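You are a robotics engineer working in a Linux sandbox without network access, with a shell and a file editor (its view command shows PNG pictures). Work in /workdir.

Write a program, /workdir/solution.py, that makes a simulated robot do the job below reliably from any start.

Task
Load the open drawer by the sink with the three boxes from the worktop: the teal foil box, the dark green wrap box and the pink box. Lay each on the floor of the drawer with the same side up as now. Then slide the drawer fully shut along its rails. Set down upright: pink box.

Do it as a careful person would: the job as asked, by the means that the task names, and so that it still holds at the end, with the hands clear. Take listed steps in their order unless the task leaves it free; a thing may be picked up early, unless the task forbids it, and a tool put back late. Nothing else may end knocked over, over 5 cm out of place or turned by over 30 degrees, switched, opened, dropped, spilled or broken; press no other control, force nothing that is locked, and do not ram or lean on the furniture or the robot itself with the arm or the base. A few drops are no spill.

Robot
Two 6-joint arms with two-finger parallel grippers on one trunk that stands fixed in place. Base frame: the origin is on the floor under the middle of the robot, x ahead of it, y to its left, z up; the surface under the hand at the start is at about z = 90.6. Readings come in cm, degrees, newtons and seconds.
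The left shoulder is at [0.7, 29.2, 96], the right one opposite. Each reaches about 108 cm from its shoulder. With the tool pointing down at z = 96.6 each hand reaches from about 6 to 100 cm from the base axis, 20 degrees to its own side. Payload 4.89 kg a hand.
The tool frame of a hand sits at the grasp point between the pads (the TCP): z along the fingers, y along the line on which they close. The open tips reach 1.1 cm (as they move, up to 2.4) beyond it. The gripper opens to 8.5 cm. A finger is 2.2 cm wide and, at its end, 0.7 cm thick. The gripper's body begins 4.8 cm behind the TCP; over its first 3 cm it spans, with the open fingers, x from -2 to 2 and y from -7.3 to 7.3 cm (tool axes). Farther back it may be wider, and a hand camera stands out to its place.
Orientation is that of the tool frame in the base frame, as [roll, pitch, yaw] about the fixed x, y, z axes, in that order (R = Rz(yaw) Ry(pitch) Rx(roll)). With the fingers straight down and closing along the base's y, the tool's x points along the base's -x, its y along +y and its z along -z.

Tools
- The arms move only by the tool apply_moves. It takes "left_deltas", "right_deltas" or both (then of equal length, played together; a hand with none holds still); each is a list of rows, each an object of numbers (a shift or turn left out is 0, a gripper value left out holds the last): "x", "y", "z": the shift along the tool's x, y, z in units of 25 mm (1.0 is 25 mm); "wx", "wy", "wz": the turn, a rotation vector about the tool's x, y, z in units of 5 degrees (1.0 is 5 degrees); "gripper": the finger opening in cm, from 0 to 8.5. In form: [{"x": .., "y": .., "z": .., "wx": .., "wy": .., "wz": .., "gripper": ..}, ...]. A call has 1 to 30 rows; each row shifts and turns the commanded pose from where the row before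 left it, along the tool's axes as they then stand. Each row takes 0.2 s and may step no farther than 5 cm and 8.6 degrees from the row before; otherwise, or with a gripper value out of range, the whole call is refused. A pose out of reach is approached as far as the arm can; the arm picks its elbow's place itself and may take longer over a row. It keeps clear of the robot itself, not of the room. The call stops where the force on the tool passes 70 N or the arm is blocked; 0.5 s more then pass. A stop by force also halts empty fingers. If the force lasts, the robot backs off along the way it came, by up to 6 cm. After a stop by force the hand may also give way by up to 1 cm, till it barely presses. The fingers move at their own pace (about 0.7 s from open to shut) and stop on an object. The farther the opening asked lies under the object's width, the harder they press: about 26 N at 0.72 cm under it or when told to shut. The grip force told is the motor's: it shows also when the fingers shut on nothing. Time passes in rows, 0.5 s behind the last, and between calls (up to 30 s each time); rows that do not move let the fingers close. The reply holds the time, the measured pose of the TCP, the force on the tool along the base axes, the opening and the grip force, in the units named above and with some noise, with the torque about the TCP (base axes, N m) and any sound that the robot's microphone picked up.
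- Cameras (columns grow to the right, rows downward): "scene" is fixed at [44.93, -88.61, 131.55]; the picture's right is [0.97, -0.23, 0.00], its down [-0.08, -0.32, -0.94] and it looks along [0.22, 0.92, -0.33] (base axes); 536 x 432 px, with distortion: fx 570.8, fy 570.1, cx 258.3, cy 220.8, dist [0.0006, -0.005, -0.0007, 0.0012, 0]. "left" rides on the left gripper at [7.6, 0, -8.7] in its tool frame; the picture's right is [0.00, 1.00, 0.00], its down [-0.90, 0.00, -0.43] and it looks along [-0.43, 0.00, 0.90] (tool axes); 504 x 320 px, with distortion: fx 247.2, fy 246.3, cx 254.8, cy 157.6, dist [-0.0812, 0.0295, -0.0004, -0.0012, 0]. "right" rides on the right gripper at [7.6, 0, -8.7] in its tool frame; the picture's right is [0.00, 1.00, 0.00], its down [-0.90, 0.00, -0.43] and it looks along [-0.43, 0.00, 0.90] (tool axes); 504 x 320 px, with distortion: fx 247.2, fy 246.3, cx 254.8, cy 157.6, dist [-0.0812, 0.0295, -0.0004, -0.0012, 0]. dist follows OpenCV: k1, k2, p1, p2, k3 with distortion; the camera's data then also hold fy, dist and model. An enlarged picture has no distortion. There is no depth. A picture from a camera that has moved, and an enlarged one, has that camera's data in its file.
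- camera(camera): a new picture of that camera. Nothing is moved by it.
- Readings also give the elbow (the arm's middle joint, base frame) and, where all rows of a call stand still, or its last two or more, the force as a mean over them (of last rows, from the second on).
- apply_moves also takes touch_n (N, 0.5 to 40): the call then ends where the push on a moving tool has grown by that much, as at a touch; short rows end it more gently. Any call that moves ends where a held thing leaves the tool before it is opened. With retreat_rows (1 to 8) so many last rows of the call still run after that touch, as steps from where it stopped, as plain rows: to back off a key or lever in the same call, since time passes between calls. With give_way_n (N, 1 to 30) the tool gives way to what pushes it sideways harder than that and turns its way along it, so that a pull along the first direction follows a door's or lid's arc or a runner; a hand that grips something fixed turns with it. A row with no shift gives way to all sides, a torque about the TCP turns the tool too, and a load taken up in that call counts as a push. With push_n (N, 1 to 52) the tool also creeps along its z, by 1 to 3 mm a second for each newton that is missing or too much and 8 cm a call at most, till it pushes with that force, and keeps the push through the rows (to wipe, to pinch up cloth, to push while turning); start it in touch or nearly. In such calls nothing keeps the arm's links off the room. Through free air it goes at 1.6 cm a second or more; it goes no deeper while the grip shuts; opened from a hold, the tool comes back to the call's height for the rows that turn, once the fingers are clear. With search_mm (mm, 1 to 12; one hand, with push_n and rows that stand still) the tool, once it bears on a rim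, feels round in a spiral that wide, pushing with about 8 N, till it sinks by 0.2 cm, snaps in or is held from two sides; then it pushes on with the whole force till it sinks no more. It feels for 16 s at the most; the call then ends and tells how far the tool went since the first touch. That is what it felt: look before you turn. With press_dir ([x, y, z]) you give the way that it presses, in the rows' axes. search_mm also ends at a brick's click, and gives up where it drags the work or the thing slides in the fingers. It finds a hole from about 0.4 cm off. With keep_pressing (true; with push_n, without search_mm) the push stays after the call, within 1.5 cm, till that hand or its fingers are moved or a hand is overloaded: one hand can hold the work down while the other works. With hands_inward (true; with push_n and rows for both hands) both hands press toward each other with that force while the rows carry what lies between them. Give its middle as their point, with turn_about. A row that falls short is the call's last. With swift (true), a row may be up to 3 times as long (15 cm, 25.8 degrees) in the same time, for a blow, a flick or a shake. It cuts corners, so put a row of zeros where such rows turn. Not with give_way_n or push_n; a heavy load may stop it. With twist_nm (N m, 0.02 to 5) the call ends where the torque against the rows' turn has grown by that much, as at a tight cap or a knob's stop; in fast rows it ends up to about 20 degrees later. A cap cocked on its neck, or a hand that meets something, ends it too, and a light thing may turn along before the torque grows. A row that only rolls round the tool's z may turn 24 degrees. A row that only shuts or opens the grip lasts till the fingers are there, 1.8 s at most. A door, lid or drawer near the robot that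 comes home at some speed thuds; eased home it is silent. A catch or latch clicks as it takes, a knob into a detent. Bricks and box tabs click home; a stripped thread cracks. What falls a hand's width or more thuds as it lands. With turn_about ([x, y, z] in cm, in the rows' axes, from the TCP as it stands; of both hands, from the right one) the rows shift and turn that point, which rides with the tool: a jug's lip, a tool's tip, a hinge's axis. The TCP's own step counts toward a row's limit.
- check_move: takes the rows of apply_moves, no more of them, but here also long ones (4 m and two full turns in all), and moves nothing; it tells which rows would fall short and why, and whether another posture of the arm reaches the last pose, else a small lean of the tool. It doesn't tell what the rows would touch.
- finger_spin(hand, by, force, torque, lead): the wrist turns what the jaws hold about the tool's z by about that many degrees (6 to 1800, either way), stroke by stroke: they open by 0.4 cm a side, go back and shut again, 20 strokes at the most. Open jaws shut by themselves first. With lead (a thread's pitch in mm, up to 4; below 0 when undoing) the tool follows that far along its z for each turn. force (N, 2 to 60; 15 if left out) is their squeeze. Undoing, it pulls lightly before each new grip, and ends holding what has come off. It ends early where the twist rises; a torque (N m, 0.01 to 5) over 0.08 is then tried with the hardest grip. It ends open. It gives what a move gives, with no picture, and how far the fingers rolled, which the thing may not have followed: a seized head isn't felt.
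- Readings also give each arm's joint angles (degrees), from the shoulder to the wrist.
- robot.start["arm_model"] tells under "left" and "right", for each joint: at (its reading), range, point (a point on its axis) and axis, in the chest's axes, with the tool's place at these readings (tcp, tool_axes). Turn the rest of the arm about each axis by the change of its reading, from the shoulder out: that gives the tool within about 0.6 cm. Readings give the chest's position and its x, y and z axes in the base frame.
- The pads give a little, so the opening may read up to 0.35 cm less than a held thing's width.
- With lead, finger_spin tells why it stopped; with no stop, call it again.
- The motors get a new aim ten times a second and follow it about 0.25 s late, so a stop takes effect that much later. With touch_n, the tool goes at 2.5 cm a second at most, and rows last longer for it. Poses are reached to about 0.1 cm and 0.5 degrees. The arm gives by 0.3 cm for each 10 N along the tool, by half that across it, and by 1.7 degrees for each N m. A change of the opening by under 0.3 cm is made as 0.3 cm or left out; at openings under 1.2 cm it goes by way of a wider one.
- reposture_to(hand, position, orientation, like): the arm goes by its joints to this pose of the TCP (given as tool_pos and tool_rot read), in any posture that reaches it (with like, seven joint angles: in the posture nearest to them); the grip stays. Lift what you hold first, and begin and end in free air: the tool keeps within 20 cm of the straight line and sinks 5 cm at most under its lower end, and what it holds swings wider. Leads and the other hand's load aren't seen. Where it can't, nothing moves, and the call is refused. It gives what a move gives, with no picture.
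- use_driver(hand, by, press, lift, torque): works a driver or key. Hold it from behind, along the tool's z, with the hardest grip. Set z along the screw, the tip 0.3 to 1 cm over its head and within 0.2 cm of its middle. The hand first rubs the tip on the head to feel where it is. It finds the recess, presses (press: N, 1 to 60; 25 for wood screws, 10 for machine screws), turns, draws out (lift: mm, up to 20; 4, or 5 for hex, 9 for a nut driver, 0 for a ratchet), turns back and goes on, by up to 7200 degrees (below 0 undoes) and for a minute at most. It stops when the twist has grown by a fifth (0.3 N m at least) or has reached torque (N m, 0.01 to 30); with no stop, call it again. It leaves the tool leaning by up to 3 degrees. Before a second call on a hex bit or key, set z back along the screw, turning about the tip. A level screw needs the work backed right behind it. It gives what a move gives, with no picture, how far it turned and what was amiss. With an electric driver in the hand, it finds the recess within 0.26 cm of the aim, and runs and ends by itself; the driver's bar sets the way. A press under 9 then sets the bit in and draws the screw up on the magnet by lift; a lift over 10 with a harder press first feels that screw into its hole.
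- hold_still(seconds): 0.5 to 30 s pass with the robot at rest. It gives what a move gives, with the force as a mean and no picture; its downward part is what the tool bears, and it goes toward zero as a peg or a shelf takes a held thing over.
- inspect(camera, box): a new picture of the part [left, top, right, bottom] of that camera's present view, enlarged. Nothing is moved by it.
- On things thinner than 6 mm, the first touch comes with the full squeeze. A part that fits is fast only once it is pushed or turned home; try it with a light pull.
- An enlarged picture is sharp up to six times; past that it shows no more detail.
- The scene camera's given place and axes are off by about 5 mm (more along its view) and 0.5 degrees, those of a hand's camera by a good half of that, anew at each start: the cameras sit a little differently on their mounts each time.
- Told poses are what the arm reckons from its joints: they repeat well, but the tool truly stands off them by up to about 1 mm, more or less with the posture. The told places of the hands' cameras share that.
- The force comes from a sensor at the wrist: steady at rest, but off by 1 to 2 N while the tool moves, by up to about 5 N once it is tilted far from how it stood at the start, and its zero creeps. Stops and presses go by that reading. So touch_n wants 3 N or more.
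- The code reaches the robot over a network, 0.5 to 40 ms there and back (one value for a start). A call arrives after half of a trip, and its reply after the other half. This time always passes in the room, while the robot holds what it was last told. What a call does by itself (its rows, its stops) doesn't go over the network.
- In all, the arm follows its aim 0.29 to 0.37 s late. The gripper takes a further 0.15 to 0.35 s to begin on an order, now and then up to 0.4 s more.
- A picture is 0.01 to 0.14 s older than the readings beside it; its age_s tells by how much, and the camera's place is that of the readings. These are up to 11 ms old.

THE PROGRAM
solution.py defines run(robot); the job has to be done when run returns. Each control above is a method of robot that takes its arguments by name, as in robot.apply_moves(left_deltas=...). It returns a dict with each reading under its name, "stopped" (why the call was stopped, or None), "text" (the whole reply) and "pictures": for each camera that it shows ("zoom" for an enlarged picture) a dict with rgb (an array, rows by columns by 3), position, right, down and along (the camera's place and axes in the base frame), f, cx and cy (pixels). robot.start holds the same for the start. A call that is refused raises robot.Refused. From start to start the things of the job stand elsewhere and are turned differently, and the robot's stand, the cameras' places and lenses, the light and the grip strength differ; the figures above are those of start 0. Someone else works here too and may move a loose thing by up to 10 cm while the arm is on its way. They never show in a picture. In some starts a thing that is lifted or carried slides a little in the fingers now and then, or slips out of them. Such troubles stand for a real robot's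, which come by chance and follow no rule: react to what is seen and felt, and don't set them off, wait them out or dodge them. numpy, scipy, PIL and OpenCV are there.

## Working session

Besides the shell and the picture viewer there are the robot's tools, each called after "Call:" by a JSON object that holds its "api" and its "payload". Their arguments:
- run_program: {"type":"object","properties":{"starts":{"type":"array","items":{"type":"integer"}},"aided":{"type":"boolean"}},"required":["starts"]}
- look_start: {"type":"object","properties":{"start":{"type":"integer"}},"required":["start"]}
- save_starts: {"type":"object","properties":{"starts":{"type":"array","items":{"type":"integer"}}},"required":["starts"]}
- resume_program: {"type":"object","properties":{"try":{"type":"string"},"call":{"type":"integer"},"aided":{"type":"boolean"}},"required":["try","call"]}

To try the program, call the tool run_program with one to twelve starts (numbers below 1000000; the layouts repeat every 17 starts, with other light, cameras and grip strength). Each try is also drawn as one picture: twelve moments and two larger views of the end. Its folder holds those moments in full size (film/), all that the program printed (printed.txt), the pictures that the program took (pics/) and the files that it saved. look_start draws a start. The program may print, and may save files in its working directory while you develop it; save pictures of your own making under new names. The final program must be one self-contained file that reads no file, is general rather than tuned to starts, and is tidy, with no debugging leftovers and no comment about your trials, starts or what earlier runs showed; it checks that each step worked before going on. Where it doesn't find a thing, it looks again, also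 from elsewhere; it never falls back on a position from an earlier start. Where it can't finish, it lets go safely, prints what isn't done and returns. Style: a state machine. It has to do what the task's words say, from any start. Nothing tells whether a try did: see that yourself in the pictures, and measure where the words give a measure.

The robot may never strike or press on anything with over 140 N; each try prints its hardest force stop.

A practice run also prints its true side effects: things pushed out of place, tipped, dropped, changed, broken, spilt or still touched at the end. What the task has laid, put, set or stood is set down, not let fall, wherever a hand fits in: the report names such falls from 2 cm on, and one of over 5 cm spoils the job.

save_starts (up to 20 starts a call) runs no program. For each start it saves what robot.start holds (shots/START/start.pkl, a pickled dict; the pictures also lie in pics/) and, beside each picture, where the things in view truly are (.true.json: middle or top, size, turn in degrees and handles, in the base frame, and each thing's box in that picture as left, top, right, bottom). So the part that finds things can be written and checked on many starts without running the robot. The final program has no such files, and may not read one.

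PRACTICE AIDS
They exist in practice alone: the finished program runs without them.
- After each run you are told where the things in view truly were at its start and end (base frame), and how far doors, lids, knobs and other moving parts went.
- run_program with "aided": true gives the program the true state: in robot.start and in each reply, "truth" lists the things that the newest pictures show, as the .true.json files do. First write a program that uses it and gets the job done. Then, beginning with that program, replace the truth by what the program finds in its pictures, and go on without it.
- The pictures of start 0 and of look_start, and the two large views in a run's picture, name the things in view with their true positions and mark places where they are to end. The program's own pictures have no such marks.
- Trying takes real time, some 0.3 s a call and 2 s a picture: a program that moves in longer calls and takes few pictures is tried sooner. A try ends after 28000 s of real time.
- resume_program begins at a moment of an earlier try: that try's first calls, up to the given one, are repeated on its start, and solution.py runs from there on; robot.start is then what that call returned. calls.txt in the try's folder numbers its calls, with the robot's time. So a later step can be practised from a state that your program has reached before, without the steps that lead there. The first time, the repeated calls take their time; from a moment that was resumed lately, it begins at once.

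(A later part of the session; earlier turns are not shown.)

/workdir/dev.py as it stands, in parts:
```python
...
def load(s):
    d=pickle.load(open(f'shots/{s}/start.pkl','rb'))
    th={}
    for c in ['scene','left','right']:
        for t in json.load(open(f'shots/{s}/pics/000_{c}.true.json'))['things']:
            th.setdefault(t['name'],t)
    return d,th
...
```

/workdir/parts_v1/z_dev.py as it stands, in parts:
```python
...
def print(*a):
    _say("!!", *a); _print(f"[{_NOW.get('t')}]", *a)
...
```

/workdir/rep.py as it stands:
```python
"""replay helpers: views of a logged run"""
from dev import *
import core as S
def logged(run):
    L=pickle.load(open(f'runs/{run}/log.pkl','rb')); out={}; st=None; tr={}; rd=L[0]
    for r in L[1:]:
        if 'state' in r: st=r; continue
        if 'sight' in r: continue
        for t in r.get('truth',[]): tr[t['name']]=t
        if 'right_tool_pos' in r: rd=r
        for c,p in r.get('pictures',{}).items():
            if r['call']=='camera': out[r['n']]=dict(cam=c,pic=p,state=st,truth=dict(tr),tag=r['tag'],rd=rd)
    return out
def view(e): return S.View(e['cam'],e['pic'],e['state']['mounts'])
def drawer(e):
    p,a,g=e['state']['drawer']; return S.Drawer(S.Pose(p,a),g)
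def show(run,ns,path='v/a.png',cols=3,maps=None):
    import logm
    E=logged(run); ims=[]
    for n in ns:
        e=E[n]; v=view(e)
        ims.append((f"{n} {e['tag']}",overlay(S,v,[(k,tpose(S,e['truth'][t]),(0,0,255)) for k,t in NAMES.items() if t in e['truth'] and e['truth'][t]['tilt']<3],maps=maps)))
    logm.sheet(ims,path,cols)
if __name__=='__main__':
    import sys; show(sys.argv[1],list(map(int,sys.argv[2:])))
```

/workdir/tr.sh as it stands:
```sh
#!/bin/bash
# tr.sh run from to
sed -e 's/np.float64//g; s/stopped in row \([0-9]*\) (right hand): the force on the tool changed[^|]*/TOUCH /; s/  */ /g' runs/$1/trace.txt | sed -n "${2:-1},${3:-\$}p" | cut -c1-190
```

Call:
{"api": "run_program", "payload": {"starts": [10,17,18,19,20,21,22,23,24,25,26,28], "aided": true}}

```text
start 10: the program ran to its end; ended at 232 s after 136 calls; force stops 0; side effects: none; picture: runs/012_start10/film.png
truly, at the start (base frame, cm): foil box middle [77.6, -17.1, 93.9], turned 135.0 degrees; wrap cabinet drawer inside top [55.7, -2.2, 73.2], turned -135.0 degrees; wrap box middle [90.7, -11.8, 93.9], turned 135.0 degrees; zip bags box middle [61.5, -41.6, 95.4], turned -16.0 degrees; wrap cabinet drawer middle [52.9, 0.6, 77.0], slid to 39.0 (shut 0.0, open 40.0); lemon end middle [74.7, -32.6, 93.0], turned 135.0 degrees; carrot top middle [75.7, -36.1, 93.0], turned 135.0 degrees; scrap bowl middle [76.2, -34.1, 93.5], turned 135.0 degrees; cucumber end middle [78.3, -33.6, 93.0], turned 135.0 degrees
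truly, at the end (base frame, cm): foil box middle [76.2, -33.2, 75.7], turned 45.0 degrees; wrap box middle [86.5, -22.9, 75.7], turned 45.0 degrees; zip bags box middle [81.3, -28.1, 77.2], turned -45.0 degrees; wrap cabinet drawer middle [80.5, -27.0, 77.0], slid to 0.0 (shut 0.0, open 40.0); scrap bowl middle [76.2, -34.1, 93.5], turned 135.0 degrees
truly, parts that move: wrap cabinet drawer slides from 0 (shut) to 400 (open) mm: 390 at the start, -0 to 390 on the way, 0 at the end; tray cabinet drawer slides from 0 (shut) to 400 (open) mm: 0 at the start, 0 to 0 on the way, 0 at the end; wrap cabinet door turns from 0 (shut) to 100 (open) degrees: 0 at the start, 0 to 0 on the way, 0 at the end; syrup pump slides from 0 (shut) to 13 (open) mm: -0 at the start, -0 to -0 on the way, -0 at the end; kitchen tap spout turns from 0 (shut) to 60 (open) degrees: 0 at the start, 0 to 0 on the way, 0 at the end
[231.9] All three boxes are in the drawer and it is shut.

start 17: the program ran to its end; ended at 235 s after 137 calls; force stops 0; side effects: none; picture: runs/012_start17/film.png
truly, at the start (base frame, cm): foil box middle [82.8, -12.0, 93.9], turned 135.0 degrees; wrap cabinet drawer inside top [55.7, -2.2, 73.2], turned -135.0 degrees; wrap box middle [95.9, -6.6, 93.9], turned 135.0 degrees; zip bags box middle [62.9, -37.1, 95.4], turned -28.0 degrees; wrap cabinet drawer middle [52.9, 0.6, 77.0], slid to 39.0 (shut 0.0, open 40.0); lemon end middle [79.9, -27.4, 93.0], turned 135.0 degrees; carrot top middle [80.8, -30.9, 93.0], turned 135.0 degrees; scrap bowl middle [81.4, -28.9, 93.5], turned 135.0 degrees; cucumber end middle [83.4, -28.4, 93.0], turned 135.0 degrees
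truly, at the end (base frame, cm): foil box middle [76.3, -33.2, 75.7], turned 45.0 degrees; wrap box middle [87.0, -23.2, 75.7], turned 45.0 degrees; zip bags box middle [81.9, -28.5, 77.2], turned -45.0 degrees; wrap cabinet drawer middle [80.5, -27.0, 77.0], slid to 0.0 (shut 0.0, open 40.0); scrap bowl middle [81.4, -28.9, 93.5], turned 135.0 degrees; cucumber end middle [83.4, -28.4, 93.0], turned 135.0 degrees; carrot top middle [80.8, -30.9, 93.0], turned 135.0 degrees
truly, parts that move: wrap cabinet drawer slides from 0 (shut) to 400 (open) mm: 390 at the start, -0 to 390 on the way, 0 at the end; tray cabinet drawer slides from 0 (shut) to 400 (open) mm: 0 at the start, 0 to 0 on the way, 0 at the end; wrap cabinet door turns from 0 (shut) to 100 (open) degrees: 0 at the start, 0 to 0 on the way, 0 at the end; syrup pump slides from 0 (shut) to 13 (open) mm: -0 at the start, -0 to -0 on the way, -0 at the end
[235.3] All three boxes are in the drawer and it is shut.

start 18: the program ran to its end; ended at 234 s after 138 calls; force stops 0; side effects: none; picture: runs/012_start18/film.png
truly, at the start (base frame, cm): foil box middle [82.2, -12.6, 93.9], turned 135.0 degrees; wrap cabinet drawer inside top [59.2, 1.4, 73.2], turned -135.0 degrees; wrap box middle [95.2, -7.3, 93.9], turned 135.0 degrees; zip bags box middle [62.9, -35.3, 95.4], turned -88.0 degrees; wrap cabinet drawer middle [56.5, 4.1, 77.0], slid to 39.0 (shut 0.0, open 40.0); lemon end middle [79.3, -28.1, 93.0], turned 135.0 degrees; carrot top middle [80.2, -31.6, 93.0], turned 135.0 degrees; scrap bowl middle [80.8, -29.6, 93.5], turned 135.0 degrees; cucumber end middle [82.8, -29.0, 93.0], turned 135.0 degrees; kitchen tap spout middle [64.5, -78.6, 113.9],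 turned to 0.0 degrees (shut 0.0, open 60.0)
truly, at the end (base frame, cm): foil box middle [79.7, -29.5, 75.7], turned 45.0 degrees; wrap box middle [90.0, -19.2, 75.7], turned 45.0 degrees; zip bags box middle [85.0, -24.6, 77.2], turned 135.0 degrees; wrap cabinet drawer middle [84.1, -23.5, 77.0], slid to 0.0 (shut 0.0, open 40.0); scrap bowl middle [80.8, -29.6, 93.5], turned 135.0 degrees
truly, parts that move: wrap cabinet drawer slides from 0 (shut) to 400 (open) mm: 390 at the start, -0 to 390 on the way, 0 at the end; kitchen tap spout turns from 0 (shut) to 60 (open) degrees: 0 at the start, 0 to 0 on the way, 0 at the end; tray cabinet drawer slides from 0 (shut) to 400 (open) mm: 0 at the start, 0 to 0 on the way, 0 at the end; wrap cabinet door turns from 0 (shut) to 100 (open) degrees: 0 at the start, 0 to 0 on the way, 0 at the end; syrup pump slides from 0 (shut) to 13 (open) mm: -0 at the start, -0 to -0 on the way, -0 at the end
[233.9] All three boxes are in the drawer and it is shut.

start 19: the program ran to its end; ended at 216 s after 124 calls; force stops 0; side effects: none; picture: runs/012_start19/film.png
truly, at the start (base frame, cm): foil box middle [75.4, -10.8, 93.9], turned -57.0 degrees; wrap cabinet drawer inside top [55.7, -2.2, 73.2], turned -135.0 degrees; wrap box middle [90.9, -11.6, 93.9], turned 135.0 degrees; zip bags box middle [61.6, -40.2, 95.4], turned 135.0 degrees; wrap cabinet drawer middle [52.9, 0.6, 77.0], slid to 39.0 (shut 0.0, open 40.0); lemon end middle [75.0, -32.4, 93.0], turned 135.0 degrees; scrap bowl middle [76.4, -33.9, 93.5], turned 135.0 degrees; carrot top middle [75.9, -35.9, 93.0], turned 135.0 degrees; cucumber end middle [78.5, -33.3, 93.0], turned 135.0 degrees
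truly, at the end (base frame, cm): foil box middle [76.2, -33.0, 75.7], turned -135.0 degrees; wrap box middle [86.4, -22.7, 75.7], turned 45.0 degrees; zip bags box middle [81.4, -28.0, 77.2], turned 135.0 degrees; wrap cabinet drawer middle [80.5, -27.0, 77.0], slid to -0.0 (shut 0.0, open 40.0); scrap bowl middle [76.4, -33.9, 93.5], turned 135.0 degrees
truly, parts that move: wrap cabinet drawer slides from 0 (shut) to 400 (open) mm: 390 at the start, -0 to 390 on the way, -0 at the end; tray cabinet drawer slides from 0 (shut) to 400 (open) mm: 0 at the start, 0 to 0 on the way, 0 at the end; wrap cabinet door turns from 0 (shut) to 100 (open) degrees: 0 at the start, 0 to 0 on the way, 0 at the end; syrup pump slides from 0 (shut) to 13 (open) mm: -0 at the start, -0 to -0 on the way, -0 at the end; kitchen tap spout turns from 0 (shut) to 60 (open) degrees: 0 at the start, 0 to 0 on the way, 0 at the end
[215.7] All three boxes are in the drawer and it is shut.

start 20: the program ran to its end; ended at 216 s after 124 calls; force stops 0; side effects: none; picture: runs/012_start20/film.png
truly, at the start (base frame, cm): foil box middle [78.4, -16.3, 93.9], turned 135.0 degrees; wrap cabinet drawer inside top [55.7, -2.2, 73.2], turned -135.0 degrees; wrap box middle [91.5, -11.0, 93.9], turned 135.0 degrees; zip bags box middle [62.2, -39.7, 95.4], turned 135.0 degrees; wrap cabinet drawer middle [52.9, 0.6, 77.0], slid to 39.0 (shut 0.0, open 40.0); lemon end middle [75.5, -31.8, 93.0], turned 135.0 degrees; carrot top middle [76.5, -35.3, 93.0], turned 135.0 degrees; scrap bowl middle [77.0, -33.3, 93.5], turned 135.0 degrees; cucumber end middle [79.0, -32.8, 93.0], turned 135.0 degrees
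truly, at the end (base frame, cm): foil box middle [76.6, -33.6, 75.7], turned 45.0 degrees; wrap box middle [86.9, -23.3, 75.7], turned 45.0 degrees; zip bags box middle [81.6, -28.3, 77.2], turned 135.0 degrees; wrap cabinet drawer middle [80.5, -27.0, 77.0], slid to 0.0 (shut 0.0, open 40.0); lemon end middle [75.5, -31.8, 93.0], turned 135.0 degrees; scrap bowl middle [77.0, -33.3, 93.5], turned 135.0 degrees; cucumber end middle [79.0, -32.8, 93.0], turned 135.0 degrees
truly, parts that move: wrap cabinet drawer slides from 0 (shut) to 400 (open) mm: 390 at the start, -0 to 390 on the way, 0 at the end; tray cabinet drawer slides from 0 (shut) to 400 (open) mm: 0 at the start, 0 to 0 on the way, 0 at the end; wrap cabinet door turns from 0 (shut) to 100 (open) degrees: 0 at the start, 0 to 0 on the way, 0 at the end; syrup pump slides from 0 (shut) to 13 (open) mm: -0 at the start, -0 to -0 on the way, -0 at the end; kitchen tap spout turns from 0 (shut) to 60 (open) degrees: 0 at the start, 0 to 0 on the way, 0 at the end
[215.7] All three boxes are in the drawer and it is shut.

start 21: the program ran to its end; ended at 213 s after 121 calls; force stops 0; side effects: none; picture: runs/012_start21/film.png
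truly, at the start (base frame, cm): foil box middle [79.8, -11.7, 93.9], turned 142.0 degrees; wrap cabinet drawer inside top [59.2, -5.7, 73.2], turned -135.0 degrees; wrap box middle [96.2, -13.4, 93.9], turned 135.0 degrees; zip bags box middle [66.2, -46.0, 95.4], turned -11.0 degrees; wrap cabinet drawer middle [56.5, -3.0, 77.0], slid to 39.0 (shut 0.0, open 40.0); lemon end middle [80.2, -34.2, 93.0], turned 135.0 degrees; scrap bowl middle [81.7, -35.7, 93.5], turned 135.0 degrees; carrot top middle [81.1, -37.7, 93.0], turned 135.0 degrees; cucumber end middle [83.7, -35.2, 93.0], turned 135.0 degrees
truly, at the end (base frame, cm): foil box middle [80.3, -37.1, 75.7], turned 45.0 degrees; wrap box middle [90.6, -26.9, 75.7], turned 45.0 degrees; zip bags box middle [85.5, -32.2, 77.2], turned -45.0 degrees; wrap cabinet drawer middle [84.1, -30.5, 77.0], slid to 0.0 (shut 0.0, open 40.0); scrap bowl middle [81.7, -35.7, 93.5], turned 135.0 degrees; carrot top middle [81.1, -37.7, 93.0], turned 135.0 degrees
truly, parts that move: wrap cabinet drawer slides from 0 (shut) to 400 (open) mm: 390 at the start, -0 to 390 on the way, 0 at the end; tray cabinet drawer slides from 0 (shut) to 400 (open) mm: 0 at the start, 0 to 0 on the way, 0 at the end; wrap cabinet door turns from 0 (shut) to 100 (open) degrees: 0 at the start, 0 to 0 on the way, 0 at the end; syrup pump slides from 0 (shut) to 13 (open) mm: -0 at the start, -0 to -0 on the way, -0 at the end; kitchen tap spout turns from 0 (shut) to 60 (open) degrees: 0 at the start, 0 to 0 on the way, 0 at the end
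[213.4] All three boxes are in the drawer and it is shut.

start 22: the program ran to its end; ended at 210 s after 125 calls; force stops 0; side effects: none; picture: runs/012_start22/film.png
truly, at the start (base frame, cm): foil box middle [84.1, -10.9, 93.9], turned -32.0 degrees; wrap cabinet drawer inside top [62.8, -2.2, 73.2], turned -135.0 degrees; wrap box middle [98.9, -10.7, 93.9], turned 135.0 degrees; zip bags box middle [68.1, -37.7, 95.4], turned -72.0 degrees; wrap cabinet drawer middle [60.0, 0.6, 77.0], slid to 39.0 (shut 0.0, open 40.0); lemon end middle [82.9, -31.5, 93.0], turned 135.0 degrees
truly, at the end (base frame, cm): foil box middle [83.4, -33.1, 75.7], turned -135.0 degrees; wrap box middle [93.7, -22.8, 75.7], turned 45.0 degrees; zip bags box middle [88.6, -28.1, 77.2], turned -45.0 degrees; wrap cabinet drawer middle [87.6, -27.0, 77.0], slid to 0.0 (shut 0.0, open 40.0); scrap bowl middle [84.4, -33.0, 93.5], turned 135.0 degrees; cucumber end middle [86.4, -32.5, 93.0], turned 135.0 degrees
truly, parts that move: wrap cabinet drawer slides from 0 (shut) to 400 (open) mm: 390 at the start, -0 to 390 on the way, 0 at the end; tray cabinet drawer slides from 0 (shut) to 400 (open) mm: 0 at the start, 0 to 0 on the way, 0 at the end; wrap cabinet door turns from 0 (shut) to 100 (open) degrees: 0 at the start, 0 to 0 on the way, 0 at the end; syrup pump slides from 0 (shut) to 13 (open) mm: -0 at the start, -0 to -0 on the way, -0 at the end; kitchen tap spout turns from 0 (shut) to 60 (open) degrees: 0 at the start, 0 to 0 on the way, 0 at the end
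[209.9] All three boxes are in the drawer and it is shut.

start 23: the program ran to its end; ended at 256 s after 158 calls; force stops 0; side effects: none; picture: runs/012_start23/film.png
truly, at the start (base frame, cm): foil box middle [75.6, -11.0, 93.9], turned 131.0 degrees; wrap cabinet drawer inside top [55.7, -2.2, 73.2], turned -135.0 degrees; wrap box middle [92.6, -10.0, 93.9], turned 135.0 degrees; zip bags box middle [62.9, -40.8, 95.4], turned -157.0 degrees; wrap cabinet drawer middle [52.9, 0.6, 77.0], slid to 39.0 (shut 0.0, open 40.0); lemon end middle [76.6, -30.8, 93.0], turned 135.0 degrees; scrap bowl middle [78.1, -32.2, 93.5], turned 135.0 degrees; carrot top middle [77.5, -34.3, 93.0], turned 135.0 degrees; cucumber end middle [80.1, -31.7, 93.0], turned 135.0 degrees
truly, at the end (base frame, cm): foil box middle [76.2, -33.0, 75.7], turned 45.0 degrees; wrap box middle [86.4, -22.8, 75.7], turned 45.0 degrees; zip bags box middle [81.2, -27.9, 77.2], turned 134.0 degrees; wrap cabinet drawer middle [80.5, -27.0, 77.0], slid to 0.0 (shut 0.0, open 40.0); scrap bowl middle [78.1, -32.2, 93.5], turned 135.0 degrees; carrot top middle [77.5, -34.3, 93.0], turned 135.0 degrees
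truly, parts that move: wrap cabinet drawer slides from 0 (shut) to 400 (open) mm: 390 at the start, -0 to 390 on the way, 0 at the end; tray cabinet drawer slides from 0 (shut) to 400 (open) mm: 0 at the start, 0 to 0 on the way, 0 at the end; syrup pump slides from 0 (shut) to 13 (open) mm: -0 at the start, -0 to -0 on the way, -0 at the end; wrap cabinet door turns from 0 (shut) to 100 (open) degrees: 0 at the start, 0 to 0 on the way, 0 at the end; kitchen tap spout turns from 0 (shut) to 60 (open) degrees: 0 at the start, 0 to 0 on the way, 0 at the end
[32.5] GRASP: something is in the hand's way
[54.5] GRASP: something is in the hand's way
[255.5] All three boxes are in the drawer and it is shut.

start 24: the program ran to its end; ended at 215 s after 121 calls; force stops 0; side effects: none; picture: runs/012_start24/film.png
truly, at the start (base frame, cm): foil box middle [81.4, -13.8, 93.9], turned 129.0 degrees; wrap cabinet drawer inside top [62.8, -2.2, 73.2], turned -135.0 degrees; wrap box middle [99.5, -10.1, 93.9], turned 135.0 degrees; zip bags box middle [68.0, -37.7, 95.4], turned -37.0 degrees; wrap cabinet drawer middle [60.0, 0.6, 77.0], slid to 39.0 (shut 0.0, open 40.0)
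truly, at the end (base frame, cm): foil box middle [83.6, -33.4, 75.7], turned 45.0 degrees; wrap box middle [93.9, -23.1, 75.7], turned 45.0 degrees; zip bags box middle [88.6, -28.1, 77.2], turned -45.0 degrees; wrap cabinet drawer middle [87.6, -27.0, 77.0], slid to 0.0 (shut 0.0, open 40.0); scrap bowl middle [85.0, -32.4, 93.5], turned 135.0 degrees; carrot top middle [84.4, -34.4, 93.0], turned 135.0 degrees
truly, parts that move: wrap cabinet drawer slides from 0 (shut) to 400 (open) mm: 390 at the start, -0 to 390 on the way, 0 at the end; tray cabinet drawer slides from 0 (shut) to 400 (open) mm: 0 at the start, 0 to 0 on the way, 0 at the end; wrap cabinet door turns from 0 (shut) to 100 (open) degrees: 0 at the start, 0 to 0 on the way, 0 at the end; syrup pump slides from 0 (shut) to 13 (open) mm: -0 at the start, -0 to -0 on the way, -0 at the end; kitchen tap spout turns from 0 (shut) to 60 (open) degrees: 0 at the start, 0 to 0 on the way, 0 at the end
[215.1] All three boxes are in the drawer and it is shut.

start 25: the program ran to its end; ended at 229 s after 136 calls; force stops 0; side effects: none; picture: runs/012_start25/film.png
truly, at the start (base frame, cm): foil box middle [79.8, -15.0, 93.9], turned 135.0 degrees; wrap cabinet drawer inside top [55.7, -2.2, 73.2], turned -135.0 degrees; wrap box middle [92.8, -9.7, 93.9], turned 135.0 degrees; zip bags box middle [63.5, -38.3, 95.4], turned 135.0 degrees; wrap cabinet drawer middle [52.9, 0.6, 77.0], slid to 39.0 (shut 0.0, open 40.0); lemon end middle [76.9, -30.5, 93.0], turned 135.0 degrees; scrap bowl middle [78.3, -32.0, 93.5], turned 135.0 degrees; carrot top middle [77.8, -34.0, 93.0], turned 135.0 degrees; cucumber end middle [80.4, -31.4, 93.0], turned 135.0 degrees
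truly, at the end (base frame, cm): foil box middle [76.6, -33.1, 75.7], turned 45.0 degrees; wrap box middle [86.8, -22.8, 75.7], turned 45.0 degrees; zip bags box middle [81.6, -27.9, 77.2], turned 135.0 degrees; wrap cabinet drawer middle [80.5, -27.0, 77.0], slid to 0.0 (shut 0.0, open 40.0); scrap bowl middle [78.3, -32.0, 93.5], turned 135.0 degrees; carrot top middle [77.8, -34.0, 93.0], turned 135.0 degrees
truly, parts that move: wrap cabinet drawer slides from 0 (shut) to 400 (open) mm: 390 at the start, -0 to 390 on the way, 0 at the end; tray cabinet drawer slides from 0 (shut) to 400 (open) mm: 0 at the start, 0 to 0 on the way, 0 at the end; wrap cabinet door turns from 0 (shut) to 100 (open) degrees: 0 at the start, 0 to 0 on the way, 0 at the end; syrup pump slides from 0 (shut) to 13 (open) mm: -0 at the start, -0 to -0 on the way, -0 at the end; kitchen tap spout turns from 0 (shut) to 60 (open) degrees: 0 at the start, 0 to 0 on the way, 0 at the end
[228.7] All three boxes are in the drawer and it is shut.

start 26: the program ran to its end; ended at 210 s after 121 calls; force stops 0; side effects: none; picture: runs/012_start26/film.png
truly, at the start (base frame, cm): foil box middle [82.9, -4.5, 93.9], turned -36.0 degrees; wrap cabinet drawer inside top [59.2, 1.4, 73.2], turned -135.0 degrees; wrap box middle [96.0, -6.5, 93.9], turned 135.0 degrees; zip bags box middle [64.4, -37.7, 95.4], turned -123.0 degrees; wrap cabinet drawer middle [56.5, 4.1, 77.0], slid to 39.0 (shut 0.0, open 40.0); lemon end middle [80.0, -27.3, 93.0], turned 135.0 degrees; scrap bowl middle [81.5, -28.8, 93.5], turned 135.0 degrees; carrot top middle [81.0, -30.8, 93.0], turned 135.0 degrees; cucumber end middle [83.6, -28.3, 93.0], turned 135.0 degrees
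truly, at the end (base frame, cm): foil box middle [79.6, -29.5, 75.7], turned -135.0 degrees; wrap box middle [89.9, -19.2, 75.7], turned 45.0 degrees; zip bags box middle [84.8, -24.3, 77.2], turned 135.0 degrees; wrap cabinet drawer middle [84.1, -23.5, 77.0], slid to 0.0 (shut 0.0, open 40.0); lemon end middle [80.0, -27.3, 93.0], turned 135.0 degrees; scrap bowl middle [81.5, -28.8, 93.5], turned 135.0 degrees; cucumber end middle [83.6, -28.3, 93.0], turned 135.0 degrees; carrot top middle [81.0, -30.8, 93.0], turned 135.0 degrees
truly, parts that move: wrap cabinet drawer slides from 0 (shut) to 400 (open) mm: 390 at the start, -0 to 390 on the way, 0 at the end; tray cabinet drawer slides from 0 (shut) to 400 (open) mm: 0 at the start, 0 to 0 on the way, 0 at the end; wrap cabinet door turns from 0 (shut) to 100 (open) degrees: 0 at the start, 0 to 0 on the way, 0 at the end; syrup pump slides from 0 (shut) to 13 (open) mm: -0 at the start, -0 to -0 on the way, -0 at the end; kitchen tap spout turns from 0 (shut) to 60 (open) degrees: 0 at the start, 0 to 0 on the way, 0 at the end
[210.3] All three boxes are in the drawer and it is shut.

start 28: the program ran to its end; ended at 225 s after 136 calls; force stops 0; side effects: none; picture: runs/012_start28/film.png
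truly, at the start (base frame, cm): foil box middle [77.5, -17.3, 93.9], turned 135.0 degrees; wrap cabinet drawer inside top [55.7, -2.2, 73.2], turned -135.0 degrees; wrap box middle [90.6, -12.0, 93.9], turned 135.0 degrees; zip bags box middle [60.4, -40.3, 95.4], turned -15.0 degrees; wrap cabinet drawer middle [52.9, 0.6, 77.0], slid to 39.0 (shut 0.0, open 40.0); lemon end middle [74.6, -32.7, 93.0], turned 135.0 degrees; carrot top middle [75.5, -36.3, 93.0], turned 135.0 degrees; scrap bowl middle [76.1, -34.2, 93.5], turned 135.0 degrees; cucumber end middle [78.1, -33.7, 93.0], turned 135.0 degrees
truly, at the end (base frame, cm): foil box middle [76.5, -33.1, 75.7], turned 45.0 degrees; wrap box middle [86.9, -22.8, 75.7], turned 45.0 degrees; zip bags box middle [81.8, -28.1, 77.2], turned -45.0 degrees; wrap cabinet drawer middle [80.5, -27.0, 77.0], slid to 0.0 (shut 0.0, open 40.0); scrap bowl middle [76.1, -34.2, 93.5], turned 135.0 degrees
truly, parts that move: wrap cabinet drawer slides from 0 (shut) to 400 (open) mm: 390 at the start, -0 to 390 on the way, 0 at the end; tray cabinet drawer slides from 0 (shut) to 400 (open) mm: 0 at the start, 0 to 0 on the way, 0 at the end; wrap cabinet door turns from 0 (shut) to 100 (open) degrees: 0 at the start, 0 to 0 on the way, 0 at the end; syrup pump slides from 0 (shut) to 13 (open) mm: -0 at the start, -0 to -0 on the way, -0 at the end; kitchen tap spout turns from 0 (shut) to 60 (open) degrees: 0 at the start, 0 to 0 on the way, 0 at the end
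[225.0] All three boxes are in the drawer and it is shut.
```

```bash
cd /workdir && python3 scan.py 012 | cut -c1-500; ./tr.sh 012_start23 8 60
```

```text
012_start10 
012_start17 
012_start18 
012_start19 moved foil call 14 grasp foil box [6.4 3.5 0. ] tilt 0; slid wrap call 56 slide [ 0.  -0.   0.5] tilt 0
012_start20 moved foil call 14 grasp foil box [1.5 8.7 0. ] tilt 0
012_start21 
012_start22 moved foil call 14 grasp foil box [-4.7 -2.6  0. ] tilt 0
012_start23 moved foil call 14 grasp foil box [8.7 3.6 0. ] tilt 0
012_start24 slid foil call 22 carry [-0.7 -0.   2.1] tilt 8; slid foil call 25 lower [-0.1  0.   0.5] tilt 0; slid wrap call 69 carry [-0.4 -0.   2.1] tilt 14
012_start25 
012_start26 
012_start28 slid wrap call 84 carry [-0.  -0.   1.1] tilt 0; slid zip  call 114 carry [ 0.  -0.1  1.8] tilt 1
FIND foil box
 7 t14.3 15r [-17.61 -2. 46.75] [179.9, 10.0, 134.9] F [0.0, -0.2, -0.5] gap 8.51 0.0 | [-20.14 -8.09 20.95] 131.0 0
 find_bowl (array([-36.85, 5.25, 20.3 ]), 0.65, array([-0.16, -0.06, -0.25]))
 sight_anywhere foil box [-20.42 -7.87 20.71] [ 0. -0.03 -93.48] r0.79 s0.87 err [ 0.2 0.3 -0.24 0.38] ttilt 0
 sight_anywhere wrap box [-31.72 -20.82 20.73] [ 0. 0.03 90.28] r0.85 s0.71 err [ 0.02 0.3 -0.22 0.14] ttilt 0
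 sight_anywhere pink box [-32.47 22.33 22.21] [-0.01 0. 68.69] r0.85 s0.84 err [ 0.3 0.3 -0.24 0.56] ttilt 0
GRASP foil box
 plan_grasp ((0.0), 0, (7.5))
 10 t18.3 14r [-20.41 -7.92 33.37] [180.0, 0.2, -138.3] F [0.2, 0.1, 0.0] gap 7.52 0.0 | [-20.14 -8.09 20.95] 131.0 0
 sight_near foil box [-20.21 -7.66 20.72] [ 0. 0.05 86.17] r0.78 s0.85 err [ 0.42 0.09 -0.23 0.04] ttilt 0
 plan_grasp ((0.0), 0, (7.5))
 13 t19.9 4r [-20.21 -7.69 33.37] [-179.7, -0.2, -138.8] F [0.4, 0.2, -0.3] gap 7.52 0.0 | [-20.14 -8.09 20.95] 131.0 0
 14 t23.5 15r 6.0 [-20.21 -7.66 26.92] [-180.0, 0.1, -139.3] F [0.4, 0.2, 0.0] gap 7.52 0.0 | [-23.73 -16.8 20.95] 131.0 0
 sight_near foil box [-23.89 -16.67 20.72] [ 0.03 0.07 86.04] r0.74 s0.75 err [ 0.12 0.17 -0.23 -0.1 ] ttilt 0
 plan_grasp ((0.0), 0, (7.5))
 17 t25.7 7r [-23.17 -14.79 31.17] [179.9, 0.1, -139.3] F [-0.3, -0.3, 0.0] gap 7.52 0.1 | [-23.73 -16.8 20.95] 131.0 0
 18 t28.5 11r 6.0 [-23.85 -16.63 26.89] [-180.0, 0.1, -138.8] F [0.1, -0.1, -0.2] gap 7.52 0.0 | [-23.73 -16.8 20.95] 131.0 0
 sight_near foil box [-23.74 -16.67 20.75] [ 0.03 0.07 86.02] r0.80 s0.79 err [ 0.13 0.02 -0.2 -0.12] ttilt 0
 21 t30.1 4r [-23.74 -16.68 26.96] [180.0, 0.1, -139.3] F [-0.2, -0.3, -0.1] gap 7.52 0.2 | [-23.73 -16.8 20.95] 131.0 0
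 22 t32.5 13r 3.5 [-23.74 -16.68 23.84] [179.9, 0.1, -139.3] F [0.4, 0.2, -0.7] gap 7.52 0.0 TOUCH | [-23.73 -16.8 20.95] 131.0 0
!! GRASP: something is in the hand's way
RECOVER foil box
 23 t34.1 5r [-23.4 -15.7 29.36] [180.0, 0.1, -139.3] F [0.1, -0.2, -0.2] gap 7.52 0.1 | [-23.73 -16.8 20.95] 131.0 0
CHECK foil box
 24 t37.7 15r [ 1.98 0.09 41.01] [179.9, -12.1, 135.4] F [0.5, 0.6, 0.1] gap 7.52 0.0 | [-23.73 -16.8 20.95] 131.0 0
 25 t39.3 3r [ 1.97 0.08 41. ] [179.9, -12.1, 134.9] F [0.7, 0.6, 0.3] gap 8.51 0.0 | [-23.73 -16.8 20.95] 131.0 0
 fit_drawer (array([55.67, -2.41, 72.98]), 134.98, (-13.57), (0.76))
CHOOSE foil box
FIND foil box
 28 t42.0 9r [-17.6 -2.12 46.85] [-179.9, 10.0, 134.9] F [0.6, 0.0, -0.6] gap 8.51 0.1 | [-23.73 -16.8 20.95] 131.0 0
 find_bowl (array([-36.85, 5.25, 20.3 ]), 0.64, array([-0.16, -0.06, -0.25]))
 sight_anywhere foil box [-24. -16.71 20.76] [ 0. 0.06 86.15] r0.76 s0.84 err [ 0.07 0.28 -0.19 0.02] ttilt 0
 sight_anywhere wrap box [-31.79 -20.83 20.73] [ 0.01 0.03 90.24] r0.84 s0.64 err [ 0.01 0.37 -0.22 0.1 ] ttilt 0
 sight_anywhere pink box [-32.43 22.29 22.21] [-0. 0. 68.91] r0.84 s0.84 err [ 0.28 0.25 -0.24 0.77] ttilt 0
GRASP foil box
 plan_grasp ((0.0), 0, (7.5))
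 31 t46.0 14r [-22.87 -13.91 33.41] [-179.8, 0.0, -139.0] F [-0.2, -0.1, -0.2] gap 7.52 0.0 | [-23.73 -16.8 20.95] 131.0 0
 sight_near foil box [-23.89 -16.66 20.81] [ 0.01 0.07 85.93] r0.80 s0.79 err [ 0.12 0.17 -0.14 -0.2 ] ttilt 0
 plan_grasp ((0.0), 0, (7.5))
 34 t47.6 4r [-23.15 -14.74 31.2 ] [-179.8, 0.0, -139.1] F [0.7, 0.0, -0.1] gap 7.52 0.0 | [-23.73 -16.8 20.95] 131.0 0
 35 t50.4 11r 6.0 [-23.8 -16.75 26.93] [179.5, 0.0, -139.1] F [-0.2, -0.2, -0.2] gap 7.52 0.0 | [-23.73 -16.8 20.95] 131.0 0
 sight_near foil box [-23.81 -16.66 20.86] [ 0.02 0.09 85.74] r0.81 s0.88 err [ 0.13 0.09 -0.09 -0.39] ttilt 0
 38 t52.1 4r [-23.8 -16.63 27.15] [-179.8, 0.0, -139.6] F [0.4, 0.0, -0.2] gap 7.52 0.1 | [-23.73 -16.8 20.95] 131.0 0
 39 t54.5 13r 3.5 [-23.78 -16.67 23.85] [179.8, 0.3, -139.1] F [0.2, 0.2, -0.2] gap 7.52 0.0 TOUCH | [-23.73 -16.8 20.95] 131.0 0
!! GRASP: something is in the hand's way
RECOVER foil box
 40 t56.2 5r [-23.45 -15.73 29.37] [179.8, 0.4, -139.1] F [0.5, 0.3, -0.2] gap 7.52 0.1 | [-23.73 -16.8 20.95] 131.0 0
CHECK foil box
 41 t59.8 15r [ 2.08 -0.01 40.93] [-179.8, -11.9, 134.7] F [0.1, 0.5, -0.8] gap 7.52 0.1 | [-23.73 -16.8 20.95] 131.0 0
 42 t61.2 3r [ 2.01 -0.06 40.93] [-179.8, -11.9, 134.7] F [-0.1, 0.7, -0.5] gap 8.51 0.1 | [-23.73 -16.8 20.95] 131.0 0
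 fit_drawer (array([55.67, -2.43, 72.94]), 134.95, (-13.61), (0.74))
CHOOSE foil box
FIND foil box
```

```bash
cd /workdir && ./tr.sh 012_start23 61 85; python3 rep.py 012_start23 19 20 36 37 && python3 - <<'E'
import pickle
L=pickle.load(open('/workdir/runs/012_start23/log.pkl','rb'))
for r in L[1:]:
    if r.get('n') in (22,39): print(r['text'][:900]); print([ (t['name'],t['centre'],t['yaw']) for t in r['truth']])
E
```

```text
 45 t63.9 9r [-17.57 -1.98 46.78] [-179.9, 10.1, 134.8] F [0.5, -0.4, -0.8] gap 8.51 0.1 | [-23.73 -16.8 20.95] 131.0 0
 find_bowl (array([-36.85, 5.25, 20.3 ]), 0.64, array([-0.16, -0.06, -0.25]))
 sight_anywhere foil box [-24.01 -16.73 20.75] [ 0. 0.05 86.01] r0.75 s0.88 err [ 0.05 0.29 -0.2 -0.12] ttilt 0
 sight_anywhere wrap box [-31.81 -20.84 20.73] [ -0.01 -0.02 -89.77] r0.83 s0.64 err [ 0.01 0.39 -0.22 0.09] ttilt 0
 sight_anywhere pink box [-32.48 22.41 22.21] [ 0.01 -0.01 -110.83] r0.83 s0.84 err [ 0.38 0.34 -0.24 1.04] ttilt 0
GRASP foil box
 plan_grasp ((0.0), 0, (7.5))
 48 t68.0 14r [-22.86 -13.95 33.46] [180.0, 0.3, -138.9] F [0.2, -0.1, -0.1] gap 7.52 0.0 | [-23.73 -16.8 20.95] 131.0 0
 sight_near foil box [-23.88 -16.67 20.8 ] [ 0.01 0.05 85.94] r0.79 s0.82 err [ 0.11 0.16 -0.15 -0.2 ] ttilt 0
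 plan_grasp ((0.0), 0, (7.5))
 51 t69.6 4r [-23.14 -14.84 31.22] [-180.0, 0.2, -139.5] F [0.2, -0.3, 0.2] gap 7.52 0.0 | [-23.73 -16.8 20.95] 131.0 0
 52 t72.4 11r 6.0 [-23.86 -16.69 27.06] [-179.7, -0.2, -138.9] F [0.4, 0.0, 0.2] gap 7.52 0.0 | [-23.73 -16.8 20.95] 131.0 0
 sight_near foil box [-23.73 -16.65 20.83] [ 0.02 0.06 86.05] r0.81 s0.83 err [ 0.15 0.01 -0.12 -0.09] ttilt 0
 55 t74.0 4r [-23.77 -16.63 27.02] [-180.0, 0.3, -139.0] F [0.3, -0.2, 0.0] gap 7.52 0.0 | [-23.73 -16.8 20.95] 131.0 0
 56 t77.2 13r 3.5 [-23.74 -16.61 21.55] [179.7, 0.0, -139.4] F [0.0, 0.1, 0.2] gap 7.52 0.0 | [-23.73 -16.8 20.95] 131.0 0
 57 t79.1 3r [-23.71 -16.62 21.57] [179.6, 0.0, -139.3] F [0.4, -0.5, 0.2] gap 4.91 14.1 | [-23.73 -16.8 20.95] 131.0 0
 sight_near foil box [-23.82 -16.64 20.9 ] [-0.41 0.42 86.25] r0.74 s0.84 err [ 0.14 0.1 -0.05 0.11] ttilt 0
CARRY foil box
 plan_carry ['[-23.82 -16.64 22.83]', '[-23.82 -9. 22.83]', '[-17.07 -4.92 22.8 ]', '[-3.56 3.22 22.73]', '[ 3.2 7.3 22.7]']
 60 t84.7 24r [ 3.21 7.18 23.37] [-179.8, -0.4, 134.6] F [0.8, 0.1, -2.4] gap 4.88 14.0 | [ 3.02 7.24 22.35] 45.0 1
LOWER foil box
 sight_near foil box [ 3.13 7.33 22.23] [ 0.08 -0.53 -0.22] r0.83 s0.88 err [ 0.11 0.09 -0.12 -0.36] ttilt 1
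 63 t87.4 10r [ 3.18 7.19 12.18] [180.0, 0.0, 134.6] F [0.4, 0.1, -2.1] gap 4.88 13.9 | [ 2.95 7.17 11.15] 45.0 0
 sight_near foil box [ 3.07 7.32 11.06] [-0.17 0.05 -0.17] r0.74 s0.90 err [ 0.13 0.15 -0.09 -0.3 ] ttilt 0
 66 t89.0 4r [ 3.36 7.16 12.23] [-179.6, 0.3, 134.6] F [0.5, 0.0, -2.6] gap 4.88 14.0 | [ 3.09 7.17 11.25] 45.0 0
time: 32.5
left_tool_pos: [58.83, 28.86, 116.61]
left_tool_rot: [179.8, 29.2, 95.3]
left_force: [-0.6, 0.2, 0.6]
left_torque: [0.0, -0.03, 0.02]
left_finger_gap: 8.51
left_finger_force: 0.1
left_joint angles: [-13.5, 1.0, 0.0, 89.0, 85.6, 61.1, -99.3]
left_elbow: [6.87, 41.51, 138.48]
right_tool_pos: [84.23, -7.49, 96.79]
right_tool_rot: [179.9, 0.1, -139.3]
right_force: [0.4, 0.2, -0.7]
right_torque: [-0.01, 0.06, 0.0]
right_finger_gap: 7.52
right_finger_force: 0.0
right_joint angles: [14.8, 56.0, 0.0, 32.3, 88.3, 89.9, -25.9]
right_elbow: [39.89, -32.3, 119.81]
right joints allow a turn about the tool's z of: [200.0, -140.0]
chest position: [0.01, -0.0, 95.99]
chest axes: [[1.0, 0.0, -0.0001], [0.0, 1.0, 0.0], [0.0001, 0.0, 1.0]]
stopped in row 9 (right hand): the force on the tool changed by as much as was asked; the commanded pose now lies on the row's line, as far along as the tool Traceback (most recent call last):
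  File "<stdin>", line 4, in <module>
KeyError: 'centre'
```

View /workdir/v/a.png

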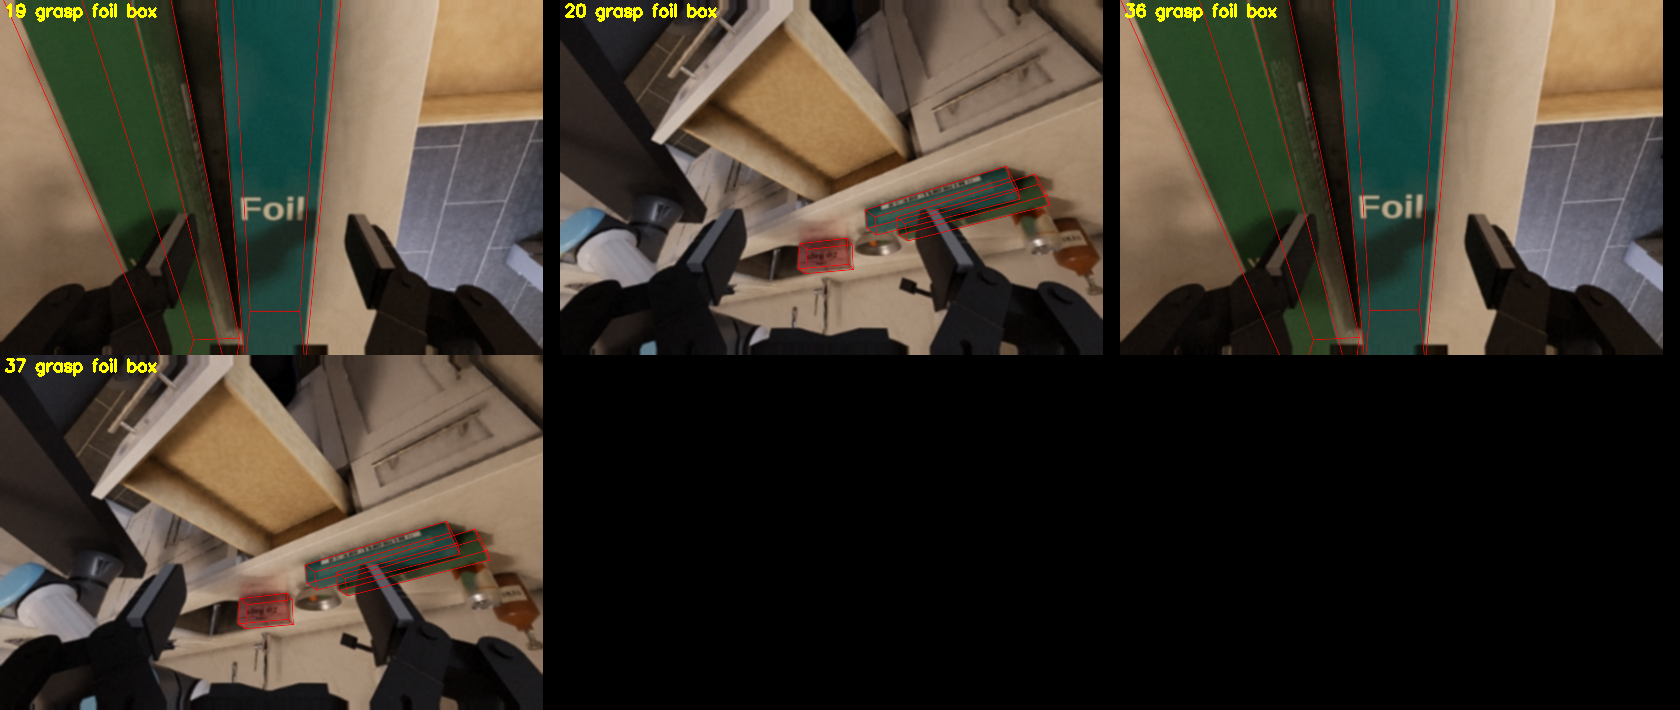

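```bash
cd /workdir && python3 - <<'E'
import pickle
L=pickle.load(open('/workdir/runs/012_start23/log.pkl','rb'))
for r in L[1:]:
    if r.get('n') in (22,39): print(r['stopped']); print([ (t['name'],t.get('centre'),t.get('yaw')) for t in r['truth'] if 'wrap box' in t['name']])
    if r.get('n') in (19,54,59): print([ (t['name'],t.get('centre'),t.get('yaw')) for t in r['truth'] if 'wrap box' in t['name']])
E
./tr.sh 012_start24 18 45; grep -n "camera" runs/012_start24/calls.txt | awk '{print $1}' | cut -d: -f2 | tr '\n' ' '
```

```text
[('wrap box', [92.6, -10.0, 93.9], 135.0)]
stopped in row 9 (right hand): the force on the tool changed by as much as was asked; the commanded pose now lies on the row's line, as far along as the tool got
[('wrap box', [92.6, -10.0, 93.9], 135.0)]
stopped in row 10 (right hand): the force on the tool changed by as much as was asked; the commanded pose now lies on the row's line, as far along as the tool got
[('wrap box', [92.6, -10.0, 93.9], 135.0)]
[('wrap box', [92.6, -10.0, 93.9], 135.0)]
[('wrap box', [92.6, -10.0, 93.9], 135.0)]
 plan_grasp ((0.0), 0, (7.5))
 13 t20.7 4r [-21.24 -4.87 33.34] [-179.9, 0.0, -140.8] F [-0.1, -0.1, 0.2] gap 7.53 0.1 | [-21.39 -4.87 20.69] 129.0 0
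 14 t24.4 15r 6.0 [-21.23 -4.9 26.96] [-179.9, 0.0, -140.8] F [-0.4, -0.3, 0.4] gap 7.53 0.0 | [-21.39 -4.87 20.69] 129.0 0
 sight_near foil box [-21.25 -4.97 20.72] [-0.01 -0.03 83.96] r0.87 s0.90 err [-0.09 -0.15 0.03 0.05] ttilt 0
 17 t26.1 4r [-21.24 -4.91 26.87] [-179.9, 0.0, -140.8] F [-0.1, -0.3, 0.4] gap 7.53 0.1 | [-21.39 -4.87 20.69] 129.0 0
 18 t29.5 13r 3.5 [-21.22 -4.94 21.42] [179.7, 0.0, -141.1] F [-0.3, 0.0, 0.8] gap 7.53 0.1 | [-21.39 -4.87 20.69] 129.0 0
 19 t32.1 3r [-21.24 -4.93 21.45] [179.8, 0.0, -141.1] F [-0.5, 0.1, 0.5] gap 4.95 8.7 | [-21.25 -4.87 20.69] 129.0 0
 sight_near foil box [-21.15 -4.98 20.66] [-0.14 -0.26 83.93] r0.83 s0.81 err [-0.1 -0.11 -0.03 0.02] ttilt 0
CARRY foil box
 plan_carry ['[-21.15 -4.98 22.78]', '[-21.15 -4.98 22.78]', '[-19.93 -4.36 22.77]', '[-7.7 1.78 22.73]', '[ 3.3 7.3 22.7]']
 22 t37.1 20r [ 3.33 7.36 23.49] [-179.9, 0.2, 134.9] F [0.8, 0.0, -2.5] gap 4.95 8.6 | [ 2.67 7.4 20.59] 45.0 8
LOWER foil box
 sight_near foil box [ 2.7 7.26 20.63] [ 0.14 7.75 -0.12] r0.89 s0.90 err [ 0.03 -0.14 0.04 -0.03] ttilt 8
 25 t40.0 10r [ 3.54 7.39 13.86] [179.8, -7.3, 134.8] F [0.4, 0.5, -2.0] gap 4.92 7.8 | [ 3.24 7.4 10.39] 45.0 0
 sight_near foil box [ 3.29 7.26 10.46] [-0.17 -0.21 -0.2 ] r0.81 s0.87 err [ 0.06 -0.14 0.07 -0.11] ttilt 0
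 28 t41.7 4r [ 3.55 7.38 13.88] [-179.7, -7.4, 135.2] F [0.6, 0.1, -2.0] gap 4.92 7.8 | [ 3.24 7.4 10.39] 45.0 0
 29 t45.6 16r 8.0 [3.6 7.44 7.18] [179.8, -7.3, 135.3] F [0.4, 0.2, -1.8] gap 4.95 8.6 | [3.31 7.47 3.39] 45.0 0
 30 t47.4 19r 4.0 [3.59 7.42 6.36] [180.0, -6.9, 134.8] F [0.3, 0.1, -1.7] gap 4.95 8.1 TOUCH | [3.24 7.4 2.59] 45.0 0
 31 t48.9 3r [3.59 7.42 6.37] [180.0, -6.9, 134.8] F [0.7, 0.0, 0.6] gap 6.12 0.1 | [3.24 7.4 2.49] 45.0 0
 32 t50.8 6r [ 3.59 7.45 11.85] [180.0, -6.9, 134.8] F [0.1, 0.0, -0.1] gap 6.12 0.0 | [3.24 7.4 2.49] 45.0 0
CHECK foil box
 33 t53.7 11r [ 1.99 0.02 41.03] [179.8, -12.0, 135.2] F [0.5, 0.1, 0.0] gap 6.12 0.1 | [3.24 7.4 2.49] 45.0 0
 34 t55.4 3r [ 1.99 0.02 41.03] [179.8, -12.0, 135.2] F [0.7, 0.8, 0.0] gap 8.53 0.0 | [3.24 7.4 2.49] 45.0 0
 fit_drawer (array([62.86, -2.24, 73.35]), 134.85, (-13.18), (0.89))
 sight_anywhere foil box [3.36 7.45 2.5 ] [ -0.01 -0.01 -179.95] r0.85 s0.73 err [0.12 0.05 0.01 0.14] ttilt 0
CHOOSE foil box
FIND wrap box
 37 t58.4 9r [-17.43 -1.93 46.7 ] [-179.8, 9.9, 135.3] F [-0.6, -0.2, 0.1] gap 8.53 0.0 | [-31.6 -20.27 20.69] 135.0 0
2 4 6 8 9 11 12 15 16 20 21 23 24 26 27 35 36 38 39 41 42 45 46 50 51 58 59 62 63 67 68 70 71 73 74 82 83 85 86 88 89 92 93 97 98 100 101 103 104 112 113 
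```

```bash
cd /workdir && python3 rep.py 012_start24 39 71 74 83 104 113
```

```text
(no output)
```

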